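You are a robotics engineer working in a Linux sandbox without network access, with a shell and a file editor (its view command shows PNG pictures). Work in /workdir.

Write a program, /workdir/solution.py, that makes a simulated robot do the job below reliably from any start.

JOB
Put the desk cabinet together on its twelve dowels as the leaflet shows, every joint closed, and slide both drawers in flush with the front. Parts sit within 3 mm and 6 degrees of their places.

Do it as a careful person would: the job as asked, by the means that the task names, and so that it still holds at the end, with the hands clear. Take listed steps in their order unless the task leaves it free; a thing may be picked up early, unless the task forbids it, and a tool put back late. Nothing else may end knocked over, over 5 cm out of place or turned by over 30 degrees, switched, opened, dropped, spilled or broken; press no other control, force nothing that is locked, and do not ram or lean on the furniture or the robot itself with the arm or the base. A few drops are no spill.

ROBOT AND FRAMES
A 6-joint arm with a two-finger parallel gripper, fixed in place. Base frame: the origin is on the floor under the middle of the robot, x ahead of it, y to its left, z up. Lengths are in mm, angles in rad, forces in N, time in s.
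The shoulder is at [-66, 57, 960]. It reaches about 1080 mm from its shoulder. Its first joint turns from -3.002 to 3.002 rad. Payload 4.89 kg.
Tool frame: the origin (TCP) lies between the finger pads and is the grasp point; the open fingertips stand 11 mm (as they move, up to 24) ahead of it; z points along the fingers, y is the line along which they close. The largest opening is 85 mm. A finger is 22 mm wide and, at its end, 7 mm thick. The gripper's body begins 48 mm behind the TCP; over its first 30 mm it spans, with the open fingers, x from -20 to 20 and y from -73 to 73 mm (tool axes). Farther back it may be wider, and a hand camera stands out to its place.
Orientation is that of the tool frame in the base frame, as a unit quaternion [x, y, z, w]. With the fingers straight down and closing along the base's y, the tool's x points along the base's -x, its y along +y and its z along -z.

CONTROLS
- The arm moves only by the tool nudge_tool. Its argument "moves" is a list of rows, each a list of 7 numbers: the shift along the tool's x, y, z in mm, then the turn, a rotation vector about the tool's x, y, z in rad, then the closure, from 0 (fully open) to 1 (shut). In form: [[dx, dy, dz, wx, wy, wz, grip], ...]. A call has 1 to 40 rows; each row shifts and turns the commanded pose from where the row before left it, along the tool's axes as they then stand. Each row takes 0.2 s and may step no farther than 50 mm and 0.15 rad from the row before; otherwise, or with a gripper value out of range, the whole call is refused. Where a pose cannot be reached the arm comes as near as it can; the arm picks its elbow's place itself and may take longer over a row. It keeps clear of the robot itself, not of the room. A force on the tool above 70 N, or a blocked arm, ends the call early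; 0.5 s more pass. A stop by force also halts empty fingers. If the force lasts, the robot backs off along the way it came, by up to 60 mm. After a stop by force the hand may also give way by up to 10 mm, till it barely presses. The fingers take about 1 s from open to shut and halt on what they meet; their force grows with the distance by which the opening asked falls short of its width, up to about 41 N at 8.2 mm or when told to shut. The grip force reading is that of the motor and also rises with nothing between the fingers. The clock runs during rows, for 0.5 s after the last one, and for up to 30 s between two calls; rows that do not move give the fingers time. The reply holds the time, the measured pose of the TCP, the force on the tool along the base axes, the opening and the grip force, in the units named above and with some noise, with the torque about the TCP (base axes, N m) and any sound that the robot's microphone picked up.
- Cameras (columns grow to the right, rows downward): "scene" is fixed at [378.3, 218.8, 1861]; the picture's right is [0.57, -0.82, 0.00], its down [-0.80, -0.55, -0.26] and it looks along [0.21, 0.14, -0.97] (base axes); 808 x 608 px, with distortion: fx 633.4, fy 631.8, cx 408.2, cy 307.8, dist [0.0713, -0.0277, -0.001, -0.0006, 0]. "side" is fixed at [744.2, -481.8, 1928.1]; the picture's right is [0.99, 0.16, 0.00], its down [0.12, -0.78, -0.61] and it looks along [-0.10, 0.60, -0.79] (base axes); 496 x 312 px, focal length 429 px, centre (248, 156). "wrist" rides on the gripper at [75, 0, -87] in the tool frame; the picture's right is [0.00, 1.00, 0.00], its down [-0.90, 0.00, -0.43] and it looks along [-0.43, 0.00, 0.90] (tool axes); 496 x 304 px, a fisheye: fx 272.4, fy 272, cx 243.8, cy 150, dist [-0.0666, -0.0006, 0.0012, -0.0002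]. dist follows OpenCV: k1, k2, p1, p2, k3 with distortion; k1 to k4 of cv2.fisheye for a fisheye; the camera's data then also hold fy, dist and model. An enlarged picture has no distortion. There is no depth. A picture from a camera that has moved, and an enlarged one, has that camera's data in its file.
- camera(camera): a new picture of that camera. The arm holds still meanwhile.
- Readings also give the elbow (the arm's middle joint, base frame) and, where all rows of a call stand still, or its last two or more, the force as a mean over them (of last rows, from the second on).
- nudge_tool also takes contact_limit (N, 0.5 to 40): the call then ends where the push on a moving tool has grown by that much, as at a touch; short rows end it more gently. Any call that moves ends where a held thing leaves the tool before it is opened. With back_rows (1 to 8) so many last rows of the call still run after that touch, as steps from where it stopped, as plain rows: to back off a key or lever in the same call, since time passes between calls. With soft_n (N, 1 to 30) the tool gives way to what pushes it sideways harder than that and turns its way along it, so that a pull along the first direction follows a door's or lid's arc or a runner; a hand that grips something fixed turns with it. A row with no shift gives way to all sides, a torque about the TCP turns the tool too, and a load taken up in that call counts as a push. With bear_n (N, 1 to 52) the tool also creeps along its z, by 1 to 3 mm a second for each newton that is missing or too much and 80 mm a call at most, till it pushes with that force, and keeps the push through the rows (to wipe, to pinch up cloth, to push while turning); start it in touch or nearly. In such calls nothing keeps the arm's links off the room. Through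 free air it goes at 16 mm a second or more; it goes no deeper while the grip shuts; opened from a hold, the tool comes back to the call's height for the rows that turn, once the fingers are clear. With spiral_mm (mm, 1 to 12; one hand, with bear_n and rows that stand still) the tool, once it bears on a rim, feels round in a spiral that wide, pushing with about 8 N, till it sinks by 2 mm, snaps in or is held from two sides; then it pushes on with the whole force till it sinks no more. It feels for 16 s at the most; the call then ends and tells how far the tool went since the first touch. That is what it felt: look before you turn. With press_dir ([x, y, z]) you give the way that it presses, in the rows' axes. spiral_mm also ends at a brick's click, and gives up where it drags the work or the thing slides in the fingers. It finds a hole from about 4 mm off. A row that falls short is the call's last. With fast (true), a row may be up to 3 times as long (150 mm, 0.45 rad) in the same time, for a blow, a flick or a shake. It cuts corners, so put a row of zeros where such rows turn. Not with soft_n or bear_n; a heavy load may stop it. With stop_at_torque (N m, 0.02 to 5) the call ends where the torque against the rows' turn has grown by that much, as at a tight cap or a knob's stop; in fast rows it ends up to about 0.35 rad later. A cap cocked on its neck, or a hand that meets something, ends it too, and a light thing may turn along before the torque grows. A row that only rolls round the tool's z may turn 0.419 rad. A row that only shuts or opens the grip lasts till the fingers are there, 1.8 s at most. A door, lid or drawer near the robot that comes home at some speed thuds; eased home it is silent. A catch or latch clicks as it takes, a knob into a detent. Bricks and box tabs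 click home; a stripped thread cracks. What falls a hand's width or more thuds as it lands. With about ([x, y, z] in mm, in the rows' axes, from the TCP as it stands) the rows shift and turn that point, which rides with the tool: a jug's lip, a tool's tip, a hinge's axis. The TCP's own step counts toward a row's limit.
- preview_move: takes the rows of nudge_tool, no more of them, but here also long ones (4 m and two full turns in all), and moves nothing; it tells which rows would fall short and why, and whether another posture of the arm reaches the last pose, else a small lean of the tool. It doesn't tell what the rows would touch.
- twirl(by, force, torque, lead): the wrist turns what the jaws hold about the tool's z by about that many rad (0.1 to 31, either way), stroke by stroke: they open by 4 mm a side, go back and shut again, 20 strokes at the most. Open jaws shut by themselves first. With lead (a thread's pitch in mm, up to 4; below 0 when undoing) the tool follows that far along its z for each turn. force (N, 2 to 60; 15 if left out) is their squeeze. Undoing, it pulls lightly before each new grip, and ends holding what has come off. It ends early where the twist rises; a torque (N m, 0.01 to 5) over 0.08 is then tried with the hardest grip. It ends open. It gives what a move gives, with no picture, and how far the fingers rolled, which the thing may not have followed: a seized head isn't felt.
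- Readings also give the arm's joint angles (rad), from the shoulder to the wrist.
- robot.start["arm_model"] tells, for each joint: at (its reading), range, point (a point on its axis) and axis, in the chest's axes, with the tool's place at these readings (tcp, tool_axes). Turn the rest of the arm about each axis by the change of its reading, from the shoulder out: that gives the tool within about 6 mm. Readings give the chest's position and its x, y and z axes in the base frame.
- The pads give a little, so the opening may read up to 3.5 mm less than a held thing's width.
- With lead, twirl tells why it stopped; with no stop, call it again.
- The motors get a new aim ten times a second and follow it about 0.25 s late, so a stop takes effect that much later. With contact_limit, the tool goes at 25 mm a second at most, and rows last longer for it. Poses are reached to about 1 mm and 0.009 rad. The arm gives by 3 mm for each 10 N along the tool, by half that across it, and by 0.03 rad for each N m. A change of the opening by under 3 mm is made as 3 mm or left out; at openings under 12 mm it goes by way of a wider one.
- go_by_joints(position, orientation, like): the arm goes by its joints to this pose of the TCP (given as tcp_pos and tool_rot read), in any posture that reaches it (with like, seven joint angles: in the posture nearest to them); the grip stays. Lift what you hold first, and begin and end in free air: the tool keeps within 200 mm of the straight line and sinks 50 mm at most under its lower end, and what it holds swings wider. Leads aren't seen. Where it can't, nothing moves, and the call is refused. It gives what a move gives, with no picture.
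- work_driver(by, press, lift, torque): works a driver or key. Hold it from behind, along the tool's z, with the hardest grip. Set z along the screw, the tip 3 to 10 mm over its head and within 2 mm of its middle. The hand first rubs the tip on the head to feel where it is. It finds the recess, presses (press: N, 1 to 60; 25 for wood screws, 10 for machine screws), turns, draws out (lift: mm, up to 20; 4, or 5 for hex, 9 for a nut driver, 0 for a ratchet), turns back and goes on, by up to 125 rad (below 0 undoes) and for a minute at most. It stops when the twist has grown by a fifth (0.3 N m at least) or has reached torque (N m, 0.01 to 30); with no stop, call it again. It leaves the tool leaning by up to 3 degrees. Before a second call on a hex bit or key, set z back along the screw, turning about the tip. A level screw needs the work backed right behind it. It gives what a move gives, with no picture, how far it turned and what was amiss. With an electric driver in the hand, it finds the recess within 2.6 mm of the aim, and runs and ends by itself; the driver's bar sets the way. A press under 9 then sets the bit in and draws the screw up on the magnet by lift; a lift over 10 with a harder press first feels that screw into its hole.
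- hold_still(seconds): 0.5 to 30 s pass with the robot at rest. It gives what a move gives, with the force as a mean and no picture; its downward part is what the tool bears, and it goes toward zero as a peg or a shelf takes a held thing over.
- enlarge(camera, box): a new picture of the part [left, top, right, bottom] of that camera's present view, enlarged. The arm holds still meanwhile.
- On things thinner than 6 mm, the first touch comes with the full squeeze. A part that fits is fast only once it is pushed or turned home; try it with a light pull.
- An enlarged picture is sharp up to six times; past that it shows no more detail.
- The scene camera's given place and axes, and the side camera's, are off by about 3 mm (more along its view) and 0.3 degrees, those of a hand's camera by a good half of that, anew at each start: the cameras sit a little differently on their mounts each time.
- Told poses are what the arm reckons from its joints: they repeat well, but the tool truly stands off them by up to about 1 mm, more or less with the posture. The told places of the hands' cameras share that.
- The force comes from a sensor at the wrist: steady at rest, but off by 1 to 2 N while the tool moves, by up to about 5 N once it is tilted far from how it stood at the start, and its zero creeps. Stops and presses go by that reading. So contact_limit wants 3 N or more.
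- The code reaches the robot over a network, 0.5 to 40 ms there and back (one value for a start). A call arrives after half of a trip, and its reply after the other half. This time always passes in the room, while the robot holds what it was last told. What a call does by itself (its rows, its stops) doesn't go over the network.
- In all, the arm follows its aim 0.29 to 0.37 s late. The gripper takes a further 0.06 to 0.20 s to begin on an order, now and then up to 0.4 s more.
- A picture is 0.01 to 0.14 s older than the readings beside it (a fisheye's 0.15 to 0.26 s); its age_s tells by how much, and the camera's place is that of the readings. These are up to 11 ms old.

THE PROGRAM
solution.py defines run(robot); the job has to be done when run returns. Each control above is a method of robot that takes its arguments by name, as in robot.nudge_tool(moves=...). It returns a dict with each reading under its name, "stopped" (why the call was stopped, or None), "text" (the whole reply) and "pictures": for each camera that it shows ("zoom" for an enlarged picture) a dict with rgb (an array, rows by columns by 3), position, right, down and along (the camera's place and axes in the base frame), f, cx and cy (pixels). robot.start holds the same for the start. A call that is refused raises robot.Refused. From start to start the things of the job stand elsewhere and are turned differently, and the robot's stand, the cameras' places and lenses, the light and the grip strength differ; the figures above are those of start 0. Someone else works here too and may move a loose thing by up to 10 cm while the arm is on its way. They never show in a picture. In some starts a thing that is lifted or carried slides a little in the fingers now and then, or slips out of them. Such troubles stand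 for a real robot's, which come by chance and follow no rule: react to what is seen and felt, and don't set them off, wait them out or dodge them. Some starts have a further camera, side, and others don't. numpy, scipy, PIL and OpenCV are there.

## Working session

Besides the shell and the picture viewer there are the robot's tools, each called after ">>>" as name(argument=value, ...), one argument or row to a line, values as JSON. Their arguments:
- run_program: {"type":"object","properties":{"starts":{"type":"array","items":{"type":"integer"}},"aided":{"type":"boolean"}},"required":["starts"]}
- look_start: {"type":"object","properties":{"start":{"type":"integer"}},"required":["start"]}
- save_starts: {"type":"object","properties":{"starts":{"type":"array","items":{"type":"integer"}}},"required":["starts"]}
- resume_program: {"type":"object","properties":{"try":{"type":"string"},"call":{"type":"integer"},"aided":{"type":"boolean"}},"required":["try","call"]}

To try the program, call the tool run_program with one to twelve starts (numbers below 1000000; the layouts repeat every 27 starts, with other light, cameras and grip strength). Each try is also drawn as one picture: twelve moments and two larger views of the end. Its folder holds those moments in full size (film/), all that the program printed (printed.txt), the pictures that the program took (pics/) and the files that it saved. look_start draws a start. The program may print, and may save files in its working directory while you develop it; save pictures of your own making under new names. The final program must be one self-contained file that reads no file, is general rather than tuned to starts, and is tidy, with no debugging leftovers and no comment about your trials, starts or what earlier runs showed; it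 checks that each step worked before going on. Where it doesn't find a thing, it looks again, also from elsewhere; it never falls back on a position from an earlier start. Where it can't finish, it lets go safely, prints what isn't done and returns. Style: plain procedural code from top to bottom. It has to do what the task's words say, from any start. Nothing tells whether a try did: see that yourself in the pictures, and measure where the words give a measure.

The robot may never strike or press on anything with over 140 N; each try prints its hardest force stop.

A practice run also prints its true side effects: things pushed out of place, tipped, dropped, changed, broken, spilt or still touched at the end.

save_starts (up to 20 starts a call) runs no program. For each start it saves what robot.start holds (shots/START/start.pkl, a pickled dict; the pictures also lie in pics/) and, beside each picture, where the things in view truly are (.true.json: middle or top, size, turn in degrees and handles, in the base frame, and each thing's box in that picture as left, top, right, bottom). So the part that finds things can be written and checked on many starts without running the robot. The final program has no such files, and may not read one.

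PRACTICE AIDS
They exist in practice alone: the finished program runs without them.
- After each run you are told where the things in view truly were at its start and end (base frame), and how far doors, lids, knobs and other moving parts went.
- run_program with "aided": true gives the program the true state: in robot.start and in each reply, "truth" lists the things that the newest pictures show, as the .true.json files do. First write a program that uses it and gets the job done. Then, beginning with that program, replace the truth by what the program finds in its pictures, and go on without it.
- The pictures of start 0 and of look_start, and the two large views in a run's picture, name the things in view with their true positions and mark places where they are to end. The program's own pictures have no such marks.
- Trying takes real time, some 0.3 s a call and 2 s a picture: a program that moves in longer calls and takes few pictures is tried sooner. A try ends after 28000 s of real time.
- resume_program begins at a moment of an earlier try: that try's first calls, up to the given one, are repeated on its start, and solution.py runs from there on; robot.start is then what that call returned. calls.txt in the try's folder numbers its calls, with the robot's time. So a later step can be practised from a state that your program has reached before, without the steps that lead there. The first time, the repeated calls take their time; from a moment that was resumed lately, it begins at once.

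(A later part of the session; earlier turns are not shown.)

>>> run_program(
  starts=[2],
)

```text
start 2: the program ran to its end; ended at 172 s after 96 calls; force stops 0; side effects: none; picture: runs/010_start2/film.png
truly, at the start (base frame, mm): cabinet base middle [704.0, 285.0, 750.0], turned 23.0 degrees; beech dowel middle [442.0, 408.0, 762.0], turned -50.0 degrees; beech dowel middle [468.0, 377.0, 762.0], turned -50.0 degrees; beech dowel middle [494.0, 346.0, 762.0], turned -50.0 degrees; beech dowel middle [520.0, 316.0, 762.0], turned -50.0 degrees; beech dowel middle [473.0, 433.0, 762.0], turned -50.0 degrees; beech dowel middle [499.0, 403.0, 762.0], turned -50.0 degrees; beech dowel middle [525.0, 372.0, 762.0], turned -50.0 degrees; beech dowel middle [550.0, 341.0, 762.0], turned -50.0 degrees; beech dowel middle [504.0, 459.0, 762.0], turned -50.0 degrees; beech dowel middle [529.0, 428.0, 762.0], turned -50.0 degrees; beech dowel middle [555.0, 398.0, 762.0], turned -50.0 degrees; beech dowel middle [581.0, 367.0, 762.0], turned -50.0 degrees; cabinet upright middle [756.0, 110.0, 770.0], turned 160.0 degrees; cabinet upright middle [851.0, 30.0, 770.0], turned 154.0 degrees; cabinet upright middle [1077.0, -98.0, 770.0], turned -45.0 degrees
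truly, at the end (base frame, mm): cabinet base middle [703.0, 285.0, 750.0], turned 23.0 degrees; beech dowel middle [620.0, 206.0, 765.0], turned -52.0 degrees; beech dowel middle [589.0, 279.0, 768.0], turned -52.0 degrees; beech dowel middle [720.0, 249.0, 768.0], turned -49.0 degrees; beech dowel middle [688.0, 322.0, 769.0], turned -45.0 degrees; beech dowel middle [473.0, 433.0, 762.0], turned -50.0 degrees; beech dowel middle [499.0, 403.0, 762.0], turned -50.0 degrees; beech dowel middle [525.0, 372.0, 762.0], turned -50.0 degrees; beech dowel middle [550.0, 341.0, 762.0], turned -50.0 degrees; beech dowel middle [504.0, 459.0, 762.0], turned -50.0 degrees; beech dowel middle [529.0, 428.0, 762.0], turned -50.0 degrees; beech dowel middle [555.0, 398.0, 762.0], turned -50.0 degrees; beech dowel middle [581.0, 367.0, 762.0], turned -50.0 degrees; cabinet upright middle [756.0, 110.0, 770.0], turned 160.0 degrees; cabinet upright middle [851.0, 30.0, 770.0], turned 154.0 degrees; cabinet upright middle [1077.0, -98.0, 770.0], turned -45.0 degrees
.6] F [-0.6  0.4  0.4] M [-0.06, -0.07, 0.01] w 27.5 
[117] gripped 10.0 [-0.4  0.4  0.6] 31.9 [-0.38 -0.14  0.54]
[119] lift [-0.6 -0.2 -0.2]
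[124] base [703.7  284.79 740.5 ] 23.35924864743691 0.816311335164578
[124] in hand [-3.37 -0.01  0.66] [ 0.53 95.59 -0.03] 0.5762076668490032
[125] hover err [-0.1   0.39  3.57]
[127]      mv {'contact_limit': 6} p [720.2 248.8 803.9] F [-0.7  0.6  0.8] M [-0.1, -0.08, 0.02] w 10.0 stopped in row 9: the force on the tool changed by as much as was asked; the commanded pose now lies on the row's line, as far along as the tool got
[127] [-0.1   0.39 -1.13]
[132]      mv {'bear_n': 20, 'spiral_mm': 4} p [720.5 248.7 793. ] F [ 0.1 -0.7  0.9] M [0.02, 0.0, 0.0] w 10.0 the tool went since the first touch: [0.3, 0.0, -11.1] / stopped in row 4: it sank and bears again, or is held from two sides; the commanded pose is now the measured one
[132] [  0.2    0.29 -12.03]
[135]      mv {'bear_n': 30} p [721.5 249.7 785.3] F [-6.5  0.2 29.6] M [-0.1, 0.16, 0.0] w 10.0 
[135] [  1.2    1.29 -19.73]
[138] open [  1.4    1.49 -19.63] [-0.3  0.2  0.3]
[140] aim err [ -0.45  -0.9  -14.59]
[140] seated [  0.16 -40.15  -0.19] 0.41175736600999024
[145] block [511.49 387.36 740.61] 0.8717033352439424
[147]      mv {'contact_limit': 5} p [520.2 315.7 788.8] F [-0.6  0.1 -0.3] M [-0.04, -0.05, 0.02] w 27.5 
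[149] gripped 10.0 [-0.6  0.5  0.3] 31.8 [ 0.5  -0.02 -0.16]
[150] lift [-0.9  0.4  0. ]
[155] base [704.01 285.   739.54] 23.412667274539906 0.7939904763291998
[155] in hand [-0.82 -0.28 -1.53] [ 1.06 61.91 -0.02] 0.5786355837055986
[156] hover err [-0.35  0.43  3.09]
[158]      mv {'contact_limit': 6} p [690.8 323.2 803.9] F [-0.3  0.3  0.8] M [-0.05, -0.01, 0.0] w 10.0 stopped in row 7: the force on the tool changed by as much as was asked; the commanded pose now lies on the row's line, as far along as the tool got
[158] [-0.15  0.53  0.49]
[165]      mv {'bear_n': 20, 'spiral_mm': 4} p [688.  322.2 794.2] F [-0.2 -0.5  1. ] M [0.07, -0.09, 0.0] w 9.5 the tool went since the first touch: [-2.9, -1.0, -9.5] / stopped in row 4: it sank and bears again, or is held from two sides; the commanded pose is now the measured one
[165] [-2.95 -0.47 -9.21]
[168]      mv {'bear_n': 30} p [688.9 323.2 785.3] F [-5.1 -0.2 29.1] M [-0.16, 0.23, 0.01] w 9.5 
[168] [ -2.05   0.53 -18.11]
[170] open [ -1.95   0.63 -18.11] [0.3 0.  0.6]
[172] aim err [ -0.8   -0.27 -14.51]
[172] seated [ 0.06 40.3  10.1 ] 0.6379739373957815
[172] real 158.93864917755127
```

```bash
cd /workdir; cat dev/a_head.py; cat dev/b_vision.py
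```

```text
"""Puts the desk cabinet together in the leaflet's order and slides both drawers in.

Every part is found by fitting the edges of its shape to pictures: the scene camera tells roughly where it is,
the wrist camera tells exactly, also how it sits in the fingers. Lengths are in mm, poses are 4 x 4 matrices.
"""
import math

import cv2
import numpy as np
from scipy import ndimage, optimize
from scipy.spatial.transform import Rotation

# ---------------------------------------------------------------- the parts' shapes
# A shape's origin is the middle of its foot. The cabinet's x runs from left to right, its y from front to back.
# boxes have edges and a body, bulk only a body; rings are (middle, axis, radius, half that shows), rods (end, end, radius).

UP = (0, 0, 1)
BASE_TOP, UPRIGHT_HEIGHT, DOWEL_LENGTH, HOLE_DEPTH = 21.0, 60.0, 32.0, 16.0
UPRIGHT_X, HOLE_Y, BAY_X, GROOVE_Y, GROOVE_DEPTH = (-108.0, 0.0, 108.0), (-40.0, 40.0), (-54.0, 54.0), 54.9, 8.0
DRAWER_FRONT = -57.5


def loop(points):
    return [(points[i - 1], points[i]) for i in range(len(points))]


def frame(x0, x1, y0, y1, z):
    return loop([(x0, y0, z), (x1, y0, z), (x1, y1, z), (x0, y1, z)])


BASE = dict(boxes=[((-117, -65, 3.5), (117, 65, BASE_TOP))],
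            rings=[((x, y, BASE_TOP), UP, 5.1, 0) for x in UPRIGHT_X for y in HOLE_Y],
            lines=frame(-99, -9, 52.7, 57.1, BASE_TOP) + frame(9, 99, 52.7, 57.1, BASE_TOP), period=2 * math.pi)
UPRIGHT = dict(boxes=[((-65, -9, 0), (65, 9, UPRIGHT_HEIGHT))],
               rings=[((x, 0, UPRIGHT_HEIGHT), UP, 5.2, 0) for x in HOLE_Y], pitch=3.0, period=math.pi)
PANEL = dict(boxes=[((-44.3, -2.05, 0), (44.3, 2.05, 67.5))], pitch=2.5, period=math.pi)
TOP = dict(boxes=[((-117, -65, 0), (117, 65, 18)), ((-69.5, 10.2, 18), (69.5, 21.8, 43.3)), ((-69.5, -21.8, 18), (69.5, -10.2, 43.3))],
           period=math.pi)
DRAWER = dict(boxes=[((-44, DRAWER_FRONT, 0), (44, -45.6, 57.7))],
              bulk=[((-44.2, -45.6, 0), (-38.2, 57.8, 49.4)), ((38.2, -45.6, 0), (44.2, 57.8, 49.4)),
                    ((-44.2, 51.8, 0), (44.2, 57.8, 49.4)), ((-44.2, -45.6, 0), (44.2, 57.8, 5)), ((-6, -79, 23), (6, -57, 35))],
              lines=frame(-44.2, 44.2, -45.6, 57.8, 49.4) + frame(-38.2, 38.2, -45.6, 51.8, 49.4) + frame(-44.2, 44.2, -45.6, 57.8, 0)
              + [((x, 57.8, 0), (x, 57.8, 49.4)) for x in (-44.2, 44.2)],
              rods=[((0, -67, 28.9), (0, -77, 28.9), 8.95)],
              rings=[((0, -77.3, 28.9), (0, -1, 0), 8.95, -1), ((0, -66.5, 28.9), (0, -1, 0), 8.95, 1)], pitch=3.0, period=2 * math.pi)
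DOWEL = dict(bulk=[((-3.4, -3.4, 1), (3.4, 3.4, 31))], rods=[((0, 0, 1.5), (0, 0, 30.5), 5.0)],
             rings=[((0, 0, DOWEL_LENGTH), UP, 3.9, 0), ((0, 0, 0), (0, 0, -1), 3.9, 0)], period=math.pi)
HOLDER = dict(boxes=[((-80, -60, 0), (80, 60, 17.5))], period=math.pi)
HOLDER_SEATS = [(x, y, 6.0) for y in (-40, 0, 40) for x in (-60, -20, 20, 60)]
RACK = dict(boxes=[((-30, -45, 0), (30, 45, 21.8))], pitch=3.0, period=math.pi)
RACK_SEATS = [(0, -25, 6.2), (0, 25, 6.2)]
LEAFLET = dict(lines=loop([(-211, 130, 230), (-211, 0, 4), (211, 0, 4), (211, 130, 230)])[1:],
               bulk=[((-210, 1 + 13 * k, 0), (210, 250, 23 * (k + 1))) for k in range(12)], pitch=8.0, period=2 * math.pi)

EDGE_CONTRAST = 0.02
DESK_HEIGHT = 740.0    # the usual height; it only seeds the first fit, the desk itself is measured


# ---------------------------------------------------------------- poses

def pose(p=(0, 0, 0), yaw=0.0, R=None):
    T = np.eye(4)
    T[:3, :3] = Rotation.from_rotvec([0, 0, yaw]).as_matrix() if R is None else R
    T[:3, 3] = p
    return T


def step(v):
    """The pose of a shift v[:3] and a rotation vector v[3:]."""
    return pose(v[:3], R=Rotation.from_rotvec(np.array(v[3:], float)).as_matrix())


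def shift(x=0.0, y=0.0, z=0.0):
    return pose((x, y, z))


def inv(T):
    return pose(-T[:3, :3].T @ T[:3, 3], R=T[:3, :3].T)


def at(T, P):
    return np.asarray(P, float) @ T[:3, :3].T + T[:3, 3]


def yaw_of(T):
    return math.atan2(T[1, 0], T[0, 0])


def turn_of(T):
    return Rotation.from_matrix(T[:3, :3]).as_rotvec()


def tilt_of(T):
    return math.acos(min(1.0, max(-1.0, T[2, 2])))


def wrap(a, period=2 * math.pi):
    return (a + period / 2) % period - period / 2


def unit(v):
    v = np.asarray(v, float)
    return v / np.maximum(np.linalg.norm(v, axis=-1, keepdims=True), 1e-9)


# ---------------------------------------------------------------- fitting a shape's edges to pictures

def project(view, P):
    Q = at(inv(view["T"]), P)
    q = Q[..., :2] / np.maximum(Q[..., 2:], 1e-3)
    if "bend" in view:
        r2 = np.minimum((q ** 2).sum(-1, keepdims=True), 1.2)
        q = q * (1 + view["bend"][0] * r2 + view["bend"][1] * r2 ** 2)
    return q * view["f"] + view["c"]


def as_view(picture, mount=np.eye(4), hand=()):
    R = Rotation.from_matrix(np.stack([picture["right"], picture["down"], picture["along"]], 1)).as_matrix()
    view = dict(T=pose(picture["position"], R=R) @ mount, f=np.array([picture["f"], picture.get("fy", picture["f"])]),
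                c=np.array([picture["cx"], picture["cy"]]), img=np.log(picture["rgb"].astype(np.float32) + 20), hand=list(hand))
    if picture.get("model") == "radial":
        view["bend"] = picture["dist"][:2]
    return view


def segment(a, b, pitch):
    a, b = np.array(a, float), np.array(b, float)
    n = max(1, int(round(np.linalg.norm(b - a) / pitch - 0.3)))
    return a + np.outer((np.arange(n) + 0.5) / n, b - a), np.tile(unit(b - a), (n, 1))


def box_edges(box):
    edges = []
    for axis in range(3):
        for i in (0, 1):
            for j in (0, 1):
                a = np.zeros(3)
                a[(axis + 1) % 3], a[(axis + 2) % 3] = box[i][(axis + 1) % 3], box[j][(axis + 2) % 3]
                b = a.copy()
                a[axis], b[axis] = box[0][axis], box[1][axis]
                edges.append((a, b))
    return edges


def joined(members):
    """One shape made of several, given as (shape, its pose in the whole)."""
    return dict(members=list(members), period=2 * math.pi)


def outline(shape, eye):
    """Points on a shape's edges and the edges' directions, for an eye given in the shape's frame."""
    if "members" in shape:
        found = [(outline(member, at(inv(T), eye)), T) for member, T in shape["members"]]
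        return np.concatenate([at(T, P) for (P, _), T in found]), np.concatenate([D @ T[:3, :3].T for (_, D), T in found])
    pitch = shape.get("pitch", 4.0)
    lines = list(shape.get("lines", []))
    rings = list(shape.get("rings", []))
    for box in shape.get("boxes", []):
        lines += box_edges(box)
    found = []
    for a, b, radius in shape.get("rods", []):
        a, b = np.array(a, float), np.array(b, float)
        axis = unit(b - a)
        out = eye - a - axis * ((eye - a) @ axis)
        far = np.linalg.norm(out)
        if far > 2 * radius:
            k = radius / far
            for side in (-1, 1):
                rim = radius * (k * out / far + side * math.sqrt(1 - k * k) * np.cross(axis, out / far))
                found.append(segment(a + rim, b + rim, 1.5))
    for centre, axis, radius, half in rings:
        axis = np.array(axis, float)
        u = np.roll(np.abs(axis), 1)
        angle = np.arange(20)[:, None] * math.pi / 10
        spoke = np.cos(angle) * u + np.sin(angle) * np.cross(axis, u)
        facing = spoke @ unit(eye - np.array(centre))
        keep = facing * half > 0.03 if half else np.full(20, (eye - np.array(centre)) @ axis > 0)
        found.append(((centre + radius * spoke)[keep], np.cross(axis, spoke)[keep]))
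    found += [segment(a, b, pitch) for a, b in lines]
    return np.concatenate([f[0] for f in found]), np.concatenate([f[1] for f in found])


def solids(shape, T, grow=0.0):
    """A shape's body as a list of (pose, low corner, high corner)."""
    if "members" in shape:
        return [body for member, place in shape["members"] for body in solids(member, T @ place, grow)]
    return [(T, np.array(lo) - grow, np.array(hi) + grow) for lo, hi in shape.get("boxes", []) + shape.get("bulk", [])]


def hidden(eye, P, bodies):
    behind = np.zeros(len(P), bool)
    for T, lo, hi in bodies:
        back = inv(T)
        e = at(back, eye)
        d = at(back, P) - e
        d[np.abs(d) < 1e-9] = 1e-9
        t0, t1 = (lo - e) / d, (hi - e) / d
        enter, leave = np.minimum(t0, t1).max(1), np.maximum(t0, t1).min(1)
        behind |= (enter < leave) & (enter < 1) & (leave > 0)
    return behind


def edge_profiles(view, shape, T, others, reach):
    """For each visible edge point: how much the picture looks like an edge, along the edge's normal."""
    eye = view["T"][:3, 3]
    P, D = outline(shape, at(inv(T), eye))
    W = at(T, P)
    uv = project(view, W)
    size = np.array(view["img"].shape[1::-1])
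    along = project(view, at(T, P + D)) - uv
    scale = view["f"][0] / np.linalg.norm(W - eye, axis=1)
    keep = (uv > 4).all(1) & (uv < size - 5).all(1) & (np.linalg.norm(along, axis=1) > 0.3 * scale)
    keep &= at(inv(view["T"]), W)[:, 2] > 20
    keep[keep] = ~hidden(eye, W[keep], solids(shape, T, -0.08) + list(others) + view["hand"])
    if keep.sum() < 3:
        return None
    P, uv, along = P[keep], uv[keep], unit(along[keep])
    normal = along[:, ::-1] * [1, -1]
    n = int(min(90, reach * np.median(scale[keep]))) + 6
    s = np.arange(-n, n + 1)
    colour = 0
    for k in (-2, -1, 0, 1, 2):
        q = (uv[:, None] + s[None, :, None] * normal[:, None] + k * along[:, None]).astype(np.float32)
        colour = colour + cv2.remap(view["img"], q[..., 0], q[..., 1], cv2.INTER_LINEAR, borderMode=cv2.BORDER_REPLICATE) / 5
    slope = ndimage.gaussian_filter1d(colour, 1.0, axis=1, order=1, mode="nearest")
    tint = slope - slope.mean(2, keepdims=True)
    g = np.sqrt(slope.mean(2) ** 2 + 4 * (tint ** 2).sum(2))
    left, right = np.roll(g, 1, 1), np.roll(g, -1, 1)
    peak = (g >= left) & (g > right)
    peak[:, [0, -1]] = False
    where = s + np.clip(0.5 * (left - right) / np.minimum(left - 2 * g + right, -1e-9), -0.5, 0.5)
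    strength = np.where(peak, g ** 2 / (g ** 2 + EDGE_CONTRAST ** 2), 0)
    return dict(view=view, P=P, uv=uv, normal=normal, where=where, strength=strength, n=n, scale=np.median(scale[keep]))


def offsets(prof, T):
    return ((project(prof["view"], at(T, prof["P"])) - prof["uv"]) * prof["normal"]).sum(1)


def jacobian(prof, T):
    d = offsets(prof, T)
    return d, np.stack([(offsets(prof, T @ step(np.eye(6)[k] * h)) - d) / h for k, h in enumerate([0.1] * 3 + [1e-3] * 3)], 1)


def nearest_edge(prof, d, width):
    vote = prof["strength"] * np.exp(-0.5 * ((prof["where"] - d[:, None]) / width) ** 2)
    best = vote.argmax(1)
    rows = np.arange(len(d))
    return prof["where"][rows, best], vote[rows, best]


def search(views, shape, T, span, others):
    """The best pose on a grid round T; span gives the half range along and about each of the shape's axes."""
    span = np.array(span, float)
    arm = np.abs(outline(shape, at(inv(T), views[0]["T"][:3, 3]))[0]).max()
    extent = span * np.repeat([1.0, arm], 3)
    profs = [p for p in (edge_profiles(v, shape, T, others, np.linalg.norm(extent)) for v in views) if p]
    if not profs:
        return T
    cell = max(extent.max() / 12, 1.5 / min(p["scale"] for p in profs))
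    while np.prod(2 * np.ceil(extent / cell) + 1) > 12000:
        cell *= 1.1
    axes = [np.linspace(-s, s, 2 * int(np.ceil(e / cell)) + 1) for s, e in zip(span, extent)]
    grid = np.stack(np.meshgrid(*axes, indexing="ij"), -1).reshape(-1, 6).astype(np.float32)
    total = 0
    for p in profs:
        width = max(1.0, 0.6 * cell * p["scale"])
        soft = p["strength"].copy()
        for k in range(1, int(2 * width) + 1):
            near = p["strength"] * math.exp(-0.5 * (k / width) ** 2)
            soft[:, k:] = np.maximum(soft[:, k:], near[:, :-k])
            soft[:, :-k] = np.maximum(soft[:, :-k], near[:, k:])
        J = jacobian(p, T)[1].astype(np.float32)
        for i in range(len(J)):
            total = total + soft[i][np.clip((grid @ J[i] + p["n"] + 0.5).astype(int), 0, 2 * p["n"])]
    total = total * (1 - 0.01 * ((grid / np.maximum(span, 1e-6)) ** 2).sum(1))
    return T @ step(grid[np.argmax(total)].astype(float))


def fit(views, shape, T, slack, span=None, others=()):
    """Fits a shape's pose to the pictures' edges. slack: how far it may go along and about each of its axes.

    Gives the pose, the share of its visible edges that the pictures show, and the matched edge points."""
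    if span is not None:
        span = np.array(span, float)
        T = search(views, shape, T, span, others)
        if span[:3].max() > 6:
            T = search(views, shape, T, span / 4, others)
    slack = np.array(slack, float)
    gone = np.zeros(6)
    for widths in ((3.0, 2.5, 2.0), (1.5, 1.2, 1.0, 1.0)):
        profs = [p for p in (edge_profiles(v, shape, T, others, 2.0) for v in views) if p]
        if not profs:
            return T, 0.0, []
        for width in widths:
            H, b = np.eye(6), -gone
            for p in profs:
                d, J = jacobian(p, T)
                where, vote = nearest_edge(p, d, width)
                J = J * slack
                H = H + J.T @ (J * vote[:, None])
                b = b + J.T @ (vote * (where - d))
            move = np.linalg.solve(H, b)
            gone = gone + move
            T = T @ step(move * slack)
    matches = []
    for p in profs:
        where, vote = nearest_edge(p, offsets(p, T), 1.2)
        matches.append(dict(p, uv=p["uv"] + where[:, None] * p["normal"], vote=vote))
    return T, float(np.concatenate([m["vote"] for m in matches]).mean()), matches


# ---------------------------------------------------------------- searching the whole desk in a scene picture

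CELL = 2.5


def desk_map(view, height):
    """The desk seen from above: a grid of places within the arm's reach, and which of them lie on the green top."""
    x, y = np.meshgrid(np.arange(100, 1400, CELL), np.arange(-600, 1100, CELL))
    chart = dict(view=view, x=x, y=y, height=height, layers={})
    flat, inside = from_above(chart, 0)
    flat = cv2.GaussianBlur(flat, (0, 0), 1.5)
    green = flat[..., 1] - (flat[..., 0] + flat[..., 2]) / 2
    limit = 0.35 * np.percentile(green[inside], 88) + 0.65 * np.percentile(green[inside], 20)
    top = ndimage.binary_opening((green > limit) & inside, iterations=3)
    labels = ndimage.label(top)[0]
    top = labels == np.argmax(np.bincount(labels.ravel())[1:]) + 1
    hull = cv2.convexHull(np.argwhere(top)[:, ::-1].astype(np.int32))
    chart["desk"] = cv2.fillConvexPoly(np.zeros(x.shape, np.uint8), hull, 1) > 0
    return chart


def from_above(chart, z):
    uv = project(chart["view"], np.stack([chart["x"], chart["y"], np.full_like(chart["x"], chart["height"] + z)], -1)).astype(np.float32)
    inside = (uv > 5).all(2) & (uv < np.array(chart["view"]["img"].shape[1::-1]) - 6).all(2)
    return cv2.remap(chart["view"]["img"], uv[..., 0], uv[..., 1], cv2.INTER_LINEAR, borderMode=cv2.BORDER_REPLICATE), inside


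def edge_layer(chart, z, direction):
    """How much each place of the map looks like a level edge at height z that runs in this direction (in 15 degree steps)."""
    if z not in chart["layers"]:
        flat, inside = from_above(chart, z)
        flat = cv2.GaussianBlur(flat, (0, 0), 0.6)
        grey = flat.mean(2, keepdims=True)
        flat = np.concatenate([grey, 2 * (flat - grey)], 2)
        gx, gy = cv2.Scharr(flat, cv2.CV_32F, 1, 0) / 32, cv2.Scharr(flat, cv2.CV_32F, 0, 1) / 32
        xx, yy, xy = (gx * gx).sum(2), (gy * gy).sum(2), (gx * gy).sum(2)
        chart["layers"][z] = dict(c=(yy - xx) / (xx + yy + 1e-9), s=-2 * xy / (xx + yy + 1e-9), g=inside * (xx + yy) / (xx + yy + 0.07 ** 2))
    layer = chart["layers"][z]
    if direction not in layer:
        a = direction * math.pi / 6
        along = np.maximum(layer["c"] * math.cos(a) + layer["s"] * math.sin(a), 0) ** 3 * layer["g"]
        along = (cv2.dilate(along, np.ones((3, 3), np.uint8)) + along) / 2
        layer[direction] = np.pad((along * 255).astype(np.uint8), 160)
    return layer[direction]


def candidates(chart, shape, taken, count):
    """The places and turns at which the shape's level edges, seen from above, match the map best."""
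    eye = np.array([0.3, 0.2, 3000.0])
    P, D = outline(shape, eye)
    keep = (np.abs(D[:, 2]) < 0.9) & ~hidden(eye, P, solids(shape, np.eye(4), -0.02))
    P, D = P[keep], D[keep]
    pick = np.random.default_rng(0).permutation(len(P))[:110]
    P, D = P[pick], D[pick]
    free = chart["desk"].copy()
    for T, lo, hi in taken:
        corners = at(T, [(x, y, z) for x in (lo[0], hi[0]) for y in (lo[1], hi[1]) for z in (lo[2], hi[2])])[:, :2]
        cells = np.round((corners - [chart["x"][0, 0], chart["y"][0, 0]]) / CELL).astype(np.int32)
        free &= cv2.fillConvexPoly(np.zeros(free.shape, np.uint8), cv2.convexHull(cells), 1) == 0
    rows, cols = free.shape
    best, best_yaw = np.zeros(free.shape, np.uint16), np.zeros(free.shape, np.float32)
    yaws = np.arange(0, shape["period"], np.clip(7.0 / np.abs(P[:, :2]).max(), 0.04, 0.15))
    for yaw in yaws:
        cells = np.round(at(pose(yaw=yaw), P)[:, :2] / CELL).astype(int) + 160
        directions = np.round((np.arctan2(D[:, 1], D[:, 0]) + yaw) * 12 / math.pi).astype(int) % 12
        total = np.zeros(free.shape, np.uint16)
        for (i, j), z, direction in zip(cells, np.round(P[:, 2] / 7) * 7, directions):
            total += edge_layer(chart, z, direction)[j:j + rows, i:i + cols]
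        best_yaw[total > best] = yaw
        best = np.maximum(best, total)
    best = best * free
    found = []
    for _ in range(count):
        j, i = np.unravel_index(np.argmax(best), best.shape)
        found.append((pose((chart["x"][j, i], chart["y"][j, i], chart["height"]), best_yaw[j, i]), best[j, i] / 255 / len(P)))
        best[max(0, j - 8):j + 9, max(0, i - 8):i + 9] = 0
    return found
```

```bash
cd /workdir; cat dev/c_motion.py; cat dev/d_world.py
```

```text
# ---------------------------------------------------------------- the arm

S = {}          # the robot, its last readings, the commanded pose, the calibration and the things on the desk
FULL_OPENING = 85.3
SHUT = -1.0     # an opening that stands for the hardest grip
ROLL_LIMIT = 3.0
TRANSIT = 175.0


class Trouble(Exception):
    """A step did not work out; its text tells what was seen or felt."""


def learn_arm(start):
    model = start["arm_model"]
    point, axis = np.array(model["point"]) + start["chest position"], np.array(model["axis"])
    tcp = np.array(model["tcp"]) + start["chest position"]
    side = axis[1]
    offset = (point[6] - point[5]) @ -axis[5]
    wrist = point[5] - axis[5] * offset
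    links = [np.linalg.norm(np.cross(point[b] - point[a], side)) for a, b in ((1, 3), (3, 4))]
    S.update(shoulder=point[0], upper=links[0], fore=links[1], sideways=(wrist - point[0]) @ side, wrist=offset,
             hand=np.linalg.norm(tcp - wrist), reach=sum(links) - 3)


def posture(T):
    """The arm's coordinates for a tool pose: swing, the wrist's place in the arm's plane (out, up), pitch, lean, roll."""
    z = T[:3, 2]
    W = T[:3, 3] - S["hand"] * z - S["shoulder"]
    swing = math.atan2(W[1], W[0]) - math.asin(min(1.0, S["sideways"] / math.hypot(W[0], W[1])))
    out, side = np.array([math.cos(swing), math.sin(swing), 0]), np.array([-math.sin(swing), math.cos(swing), 0])
    e = unit(np.cross(z, side))
    V = W - S["wrist"] * e
    return np.array([swing, V @ out, V[2], math.atan2(e[2], e @ out), math.asin(z @ side),
                     math.atan2(np.cross(T[:3, 0], e) @ z, -e @ T[:3, 0])])


def tool_at(q):
    out, side = np.array([math.cos(q[0]), math.sin(q[0]), 0]), np.array([-math.sin(q[0]), math.cos(q[0]), 0])
    e = math.cos(q[3]) * out + math.sin(q[3]) * np.array(UP)
    z = math.sin(q[4]) * side + math.cos(q[4]) * np.cross(side, e)
    x = -math.cos(q[5]) * e - math.sin(q[5]) * np.cross(z, e)
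    p = S["shoulder"] + q[1] * out + [0, 0, q[2]] + S["sideways"] * side + S["wrist"] * e + S["hand"] * z
    return pose(p, R=np.stack([x, np.cross(z, x), z], 1))


def reachable(T, spare=0.0):
    q = posture(T)
    return 250 < math.hypot(q[1], q[2]) < S["reach"] - spare and abs(q[5]) < ROLL_LIMIT - spare / 200 and abs(q[4]) < 1.15


def outward(p):
    return unit((np.asarray(p) - S["shoulder"]) * [1, 1, 0])


def distance(p):
    return float(np.linalg.norm((np.asarray(p) - S["shoulder"])[:2]))


def pointing_down(p, yaw, lean=0.0):
    """The tool at p with its camera on the side opposite to yaw; lean tips the fingers towards yaw."""
    return pose(p, yaw) @ pose(R=np.diag([-1.0, 1.0, -1.0])) @ step([0, 0, 0, 0, -lean, 0])


def raised(T, by):
    return shift(z=by) @ T


def fingertip(opening):
    return math.sqrt(57 ** 2 - (opening / 2 - 6) ** 2) - 33


def hand_boxes(opening):
    tip, w = fingertip(opening), opening / 2
    boxes = [((-19, -42, -98), (19, 42, -48)), ((-38, -38, -190), (38, 38, -96)), ((-56, -18, -125), (-33, 18, -81))]
    for x, y0, y1, z0, z1 in [(11, w, w + 7, tip - 38, tip), (7.5, w, w + 13.5, tip - 41, tip - 5), (15, w, w + 33, tip - 55, tip - 37),
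                              (19, min(w, 8) + w / 2, 56 + w / 2, -92, tip - 55)]:
        boxes += [((-x, y0, z0), (x, y1, z1)), ((-x, -y1, z0), (x, -y0, z1))]
    return boxes


def surface(boxes, pitch):
    points = []
    for lo, hi in boxes:
        axes = [np.linspace(a, b, int(math.ceil((b - a) / pitch)) + 1) for a, b in zip(lo, hi)]
        grid = np.stack(np.meshgrid(*axes, indexing="ij"), -1).reshape(-1, 3)
        points.append(grid[((grid == lo) | (grid == hi)).any(1)])
    return np.concatenate(points)


def gap(points, bodies, radius=0.0):
    """The least distance between the points (or balls) and the bodies."""
    least = 1e3
    low, high = points.min(0), points.max(0)
    for T, lo, hi in bodies:
        middle, half = (lo + hi) / 2, (hi - lo) / 2
        centre = at(T, middle)
        if np.linalg.norm(np.maximum(0, np.maximum(low - centre, centre - high))) - np.linalg.norm(half) - np.max(radius) < min(least, 40):
            d = np.abs((points - centre) @ T[:3, :3]) - half
            least = min(least, (np.linalg.norm(np.maximum(d, 0), axis=1) + np.minimum(d.max(1), 0) - radius).min())
    return least


def arm_balls(T):
    q = posture(T)
    out, side = np.array([math.cos(q[0]), math.sin(q[0]), 0]), np.array([-math.sin(q[0]), math.cos(q[0]), 0])
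    far = min(math.hypot(q[1], q[2]), S["reach"])
    rise = math.atan2(q[2], q[1]) + math.acos(np.clip((far ** 2 + S["upper"] ** 2 - S["fore"] ** 2) / (2 * far * S["upper"]), -1, 1))
    elbow = S["shoulder"] + S["upper"] * (math.cos(rise) * out + math.sin(rise) * np.array(UP))
    V = S["shoulder"] + q[1] * out + [0, 0, q[2]]
    W = T[:3, 3] - S["hand"] * T[:3, 2]
    chain = [elbow, V, V - 25 * side, V + S["sideways"] * side, W, W + 60 * T[:3, 2]]
    return np.concatenate([np.linspace(a, b, 8) for a, b in zip(chain, chain[1:])])


def hand_gap(T, opening, bodies):
    """How far the hand and the wrist keep from the bodies."""
    key = ("skin", round(opening))
    if key not in S:
        boxes = hand_boxes(round(opening))
        S[key] = np.concatenate([surface(boxes[3:7], 4), surface(boxes[:3] + boxes[7:] + [((36, -18, -130), (99, 18, -81))], 9)])
    return min(gap(at(T, S[key]), bodies), gap(arm_balls(T), bodies, 62.0))


def note(reply):
    S.update(reply=reply, tool=pose(reply["tcp_pos"], R=Rotation.from_quat(reply["tool_rot"]).as_matrix()),
             force=np.array(reply["contact_force"], float), opening=reply["gripper_width"])
    return reply


def rows_along(poses, stride):
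    """Rows from the commanded pose through the poses. Each is rounded as the arm would, and the next makes up for it."""
    rows, here = [], S["aim"]
    closure = 1.0 if S["grip"] == SHUT else round(1 - S["grip"] / FULL_OPENING, 3)
    for goal in poses:
        origin, change = here, inv(here) @ goal
        turn = turn_of(change)
        n = max(1, math.ceil(max(np.linalg.norm(change[:3, 3]) / stride, np.linalg.norm(turn) / (0.003 * stride)) - 0.02))
        for k in range(1, n + 1):
            part = inv(here) @ origin @ step(np.r_[change[:3, 3], turn] * k / n)
            row = np.r_[np.round(part[:3, 3], 1), np.round(turn_of(part), 4)]
            here = here @ step(row)
            rows.append(([float(v) for v in row] + [closure], here))
    return rows


def move(poses, stride=45.0, rest=0, **options):
    """Moves through the poses by at most stride mm a row, then rests for some rows. Tells whether nothing stopped it."""
    rows = rows_along(poses, stride)
    rows += [([0.0] * 6 + rows[-1][0][6:], rows[-1][1])] * rest
    for first in range(0, len(rows), 40):
        batch = rows[first:first + 40]
        reply = note(S["robot"].nudge_tool(moves=[row for row, _ in batch], **options))
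        S["aim"] = batch[-1][1]
        if reply["stopped"] or "bear_n" in options or "soft_n" in options or "out of reach" in reply["text"]:
            S.update(aim=S["tool"], adrift=True)
        dbg_move(reply, options) #dbg
        if reply["stopped"]:
            return False
    return True


def set_grip(opening, rest=0):
    S["grip"] = opening
    move([S["aim"]], rest=rest)


def anchor(T):
    """Commands the pose outright, so that the commanded pose is known again after a stop. T is where the tool is, in free air."""
    try:
        note(S["robot"].go_by_joints(position=[float(v) for v in T[:3, 3]], like=S["reply"]["joint angles"],
                                     orientation=[float(v) for v in Rotation.from_matrix(T[:3, :3]).as_quat()]))
        S.update(aim=T, adrift=False)
    except S["robot"].Refused:
        dbg("anchor refused") #dbg
        S["aim"] = S["tool"]


def within_reach(q):
    q = q.copy()
    q[1] = min(q[1], math.sqrt((S["reach"] - 0.5) ** 2 - q[2] ** 2))
    return q


def route(start, goal, height):
    """Poses from start to goal: up to the height, round on the robot's side of the leaflet, and down."""
    ends = [posture(start), posture(goal)]
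    near = abs(ends[0][0] - ends[1][0]) < 0.12 and abs(ends[0][5] - ends[1][5]) < 0.5
    stations = []
    for T, q in zip((start, goal), ends):
        above = within_reach(q + [0, 0, max(0.0, height - T[2, 3]), 0, 0, 0])
        inward = 0.0 if near else max(0.0, distance(tool_at(above)[:3, 3]) - 830)
        stations.append([q, above, above - [0, inward, 0, 0, 0, 0]])
    stations = stations[0] + stations[1][::-1]
    path = []
    for k, (a, b) in enumerate(zip(stations, stations[1:])):
        n = math.ceil(np.max(np.abs(b - a) / [0.045, 40, 40, 0.09, 0.09, 0.125]) - 0.02)
        for i in range(1, n + 1):
            q = a + (b - a) * i / n
            if k in (0, 4):
                q[1] = max(a[1], b[1])
            if k == 2:
                q[2] += max(0.0, height - tool_at(q)[2, 3])
            path.append(tool_at(within_reach(q)))
    return path + [goal]


def travel(goal, height=None, rest=3):
    """Goes to the goal over the top of everything on the desk."""
    height = S["desk"] + (TRANSIT if height is None else height)
    path = route(S["aim"], goal, height)
    if S["adrift"]:
        top = max(k for k, T in enumerate(path) if T[2, 3] > min(height, max(P[2, 3] for P in path)) - 5)
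        if not move(path[:top + 1]):
            raise Trouble("the arm was stopped on its way: " + S["reply"]["stopped"])
        anchor(path[top])
        path = path[top:]
    if not move(path, rest=rest):
        raise Trouble("the arm was stopped on its way: " + S["reply"]["stopped"])


# ---------------------------------------------------------------- taking pictures

EYE = np.array([75.0, 0.0, -87.0])


def wrist_view(points, raw=False):
    """An enlarged wrist picture that holds the points."""
    lens = S["robot"].start["pictures"]["wrist"]
    Q = at(inv(S["tool"] @ S["eye"]), points)
    q = np.clip(Q[:, :2] / np.maximum(Q[:, 2:], 10), [-0.95, -0.95], [0.95, 0.62])
    middle, half = (q.min(0) + q.max(0)) / 2, max(0.152, (q.max(0) - q.min(0)).max() / 2 + 0.02)
    middle[1] = np.clip(middle[1], -0.55, 0.5)
    ends = middle + [[-half, 0], [half, 0]]
    r = np.linalg.norm(ends, axis=1, keepdims=True) + 1e-9
    angle = np.arctan(r)
    uv = ends / r * angle * (1 + lens["dist"][0] * angle ** 2) * lens["f"] + [lens["cx"], lens["cy"]]
    height, width = lens["rgb"].shape[:2]
    box = np.clip([uv[0, 0], uv[:, 1].min() - 5, uv[1, 0], uv[:, 1].max() + 5], 0, [width, height] * 2)
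    picture = S["robot"].enlarge(camera="wrist", box=[int(round(v)) for v in box])["pictures"]["zoom"]
    view = as_view(picture, S["mount"])
    view["tool"] = view["T"] @ inv(S["mount"]) @ inv(S["eye"])
    view["hand"] = solids(dict(boxes=hand_boxes(S["opening"])), view["tool"], 1.0)
    view["rgb"] = picture["rgb"] #dbg
    return view


def scene_view(points=None):
    """The scene camera's picture, or an enlarged part of it that holds the points."""
    if points is None:
        picture = S["robot"].camera(camera="scene")["pictures"]["scene"]
    else:
        uv = project(S["overview"], points)
        middle, half = (uv.min(0) + uv.max(0)) / 2, np.maximum((uv.max(0) - uv.min(0)) / 2 + 6, [68, 51])
        height, width = S["overview"]["img"].shape[:2]
        box = np.clip(np.r_[middle - half, middle + half], [0, 0, 20, 20], [width - 20, height - 20, width, height])
        picture = S["robot"].enlarge(camera="scene", box=[int(v) for v in box])["pictures"]["zoom"]
    view = as_view(picture)
    view["T"] = S["scene_error"] @ view["T"]
    view["rgb"] = picture["rgb"] #dbg
    return view


def corners(shape, T, margin=0.0):
    return np.concatenate([at(P, [(x, y, z) for x in (lo[0], hi[0]) for y in (lo[1], hi[1]) for z in (lo[2], hi[2])])
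                           for P, lo, hi in solids(shape, T, margin)])


def viewpoint(point, yaw, lean, far):
    """The tool pose from which the wrist camera sees the point well ahead of the fingers, from that far."""
    T = pointing_down((0, 0, 0), yaw, lean)
    T[:3, 3] = point - at(T, EYE + far * np.array([-0.28, 0, 0.96]))
    return T


# ---------------------------------------------------------------- the things on the desk
# A thing is a dict with its name, shape and pose T. One that sits in another (its host) has its pose there as seat.

FLAT = [5, 5, 2, 0.002, 0.002, 0.1]


def add_thing(name, shape, T=None, host=None, seat=None):
    S["things"].append(dict(name=name, shape=shape, T=T, host=host, seat=seat))
    return S["things"][-1]


def named(name):
    return next(thing for thing in S["things"] if thing["name"] == name)


def guests(host):
    return [thing for thing in S["things"] if thing["host"] == host["name"]]


def pose_of(thing):
    if thing["host"] == "hand":
        return S["tool"] @ thing["seat"]
    return named(thing["host"])["T"] @ thing["seat"] if thing["host"] else thing["T"]


def whole(host):
    """The shape of a thing together with all that sits in it."""
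    return dict(joined([(host["shape"], np.eye(4))] + [(g["shape"], g["seat"]) for g in guests(host)]),
                period=host["shape"]["period"] if len(guests(host)) == host.get("full") or not guests(host) else 2 * math.pi)


def bodies(but=(), grow=0.0):
    left_out = [thing["name"] for thing in but]
    return [body for thing in S["things"] if thing["name"] not in left_out and (thing["host"] or thing["T"] is not None)
            for body in solids(thing["shape"], pose_of(thing), grow)]


def desk_body():
    return [(shift(z=S["desk"]), np.array([330.0, -800, -50]), np.array([1500.0, 1300, 0]))]


def park():
    """Swings the arm out of the scene camera's sight of the desk."""
    eye = S["robot"].start["pictures"]["scene"]["position"]
    spots = np.array([[x, y, S["desk"]] for x in range(350, 1200, 60) for y in range(-250, 950, 60) if x + 0.9 * y > 680], float)
    options = []
    for swing in (-1.3, -1.0, 1.3, 1.6):
        T = tool_at(np.array([swing, 400, 290, 0, 0, 0]))
        balls = arm_balls(T)
        rays = unit(spots - eye)
        clearance = np.linalg.norm(np.cross((balls - eye)[:, None], rays[None]), axis=2).min()
        options.append((min(clearance, 130) - 10 * abs(swing - posture(S["aim"])[0]), swing, T))
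    travel(max(options, key=lambda option: option[0])[2])


def first_survey():
    """Finds everything in the scene picture."""
    park()
    S["overview"] = view = scene_view()
    chart = desk_map(view, S["desk"])
    for name, shape in [("leaflet", LEAFLET), ("top", TOP), ("base", BASE), ("drawer 1", DRAWER), ("drawer 2", DRAWER), ("dowel block", HOLDER),
                        ("rack", RACK), ("upright 1", UPRIGHT), ("upright 2", UPRIGHT), ("upright 3", UPRIGHT)]:
        taken = bodies(grow=6)
        thing = add_thing(name, shape)
        if shape is HOLDER:
            thing["full"] = len([add_thing("dowel %d" % (k + 1), DOWEL, host=name, seat=pose(p)) for k, p in enumerate(HOLDER_SEATS)])
        if shape is RACK:
            thing["full"] = len([add_thing("back panel %d" % (k + 1), PANEL, host=name, seat=pose(p)) for k, p in enumerate(RACK_SEATS)])
        shape = whole(thing)
        T = candidates(chart, shape, taken, 1)[0][0]
        fits = [fit([view], shape, T @ pose(yaw=yaw), FLAT, (6, 6, 0, 0, 0, 0.08)) for yaw in (0, math.pi)]
        thing["T"], score, _ = max(fits, key=lambda f: f[1])
        dbg(name, thing["T"][:3, 3], round(math.degrees(yaw_of(thing["T"]))), round(score, 2)) #dbg


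def calibrate():
    """Looks at the base from several sides and solves for the wrist camera's true mount and the desk's height."""
    base = named("base")
    rough = base["T"]
    T = rough
    ahead = math.atan2(*outward(T[:3, 3])[1::-1])
    sights = []
    for yaw, lean, far in [(0, 0.5, 270), (1.3, 0.3, 300), (2.4, 0, 270), (0.6, 0, 300), (-1.3, 0.3, 300), (-2.6, 0, 270)]:
        goal = tool_at(within_reach(posture(viewpoint(at(T, (0, 0, BASE_TOP)), ahead + yaw, lean, far))))
        travel(goal)
        view = wrist_view(corners(BASE, T, 14))
        seen, score, matches = fit([view], BASE, T, [5, 5, 5, 0.02, 0.02, 0.1], (14, 14, 6, 0, 0, 0.03))
        dbg("cal", seen[:3, 3], turn_of(seen) * 1000, round(score, 2)) #dbg
        if score > 0.7:
            sights += matches
            T = pose(seen[:3, 3], yaw_of(seen))

    def misfit(x):
        place = T @ step([x[0], x[1], x[2], 0, 0, x[3]])
        errors = [x[4:] / np.repeat([0.7, 0.0012], 3)]
        for k, m in enumerate(sights):
            view = dict(m["view"], T=m["view"]["T"] @ step(x[4:]))
            errors.append(np.sqrt(m["vote"]) * ((project(view, at(place, m["P"])) - m["uv"]) * m["normal"]).sum(1))
        return np.concatenate(errors)

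    x = optimize.least_squares(misfit, np.zeros(10), x_scale="jac").x
    base["T"] = T @ step([x[0], x[1], x[2], 0, 0, x[3]])
    S.update(mount=step(x[4:]), desk=base["T"][2, 3], scene_error=pose(base["T"][:3, 3] - rough[:3, 3]))
    for thing in S["things"]:
        if thing["T"] is not None and thing is not base:
            thing["T"] = S["scene_error"] @ thing["T"]
            thing["T"][2, 3] = S["desk"]
    dbg("calibrated", base["T"][:3, 3], math.degrees(yaw_of(base["T"])), x[4:7], x[7:] * 1000, "rms", np.sqrt(np.mean(misfit(x) ** 2))) #dbg


def begin(robot):
    S.clear()
    S.update(robot=robot, things=[], desk=DESK_HEIGHT, mount=np.eye(4), scene_error=np.eye(4), grip=FULL_OPENING, adrift=True)
    note(robot.start)
    learn_arm(robot.start)
    S.update(aim=S["tool"], eye=inv(S["tool"]) @ as_view(robot.start["pictures"]["wrist"])["T"])
```

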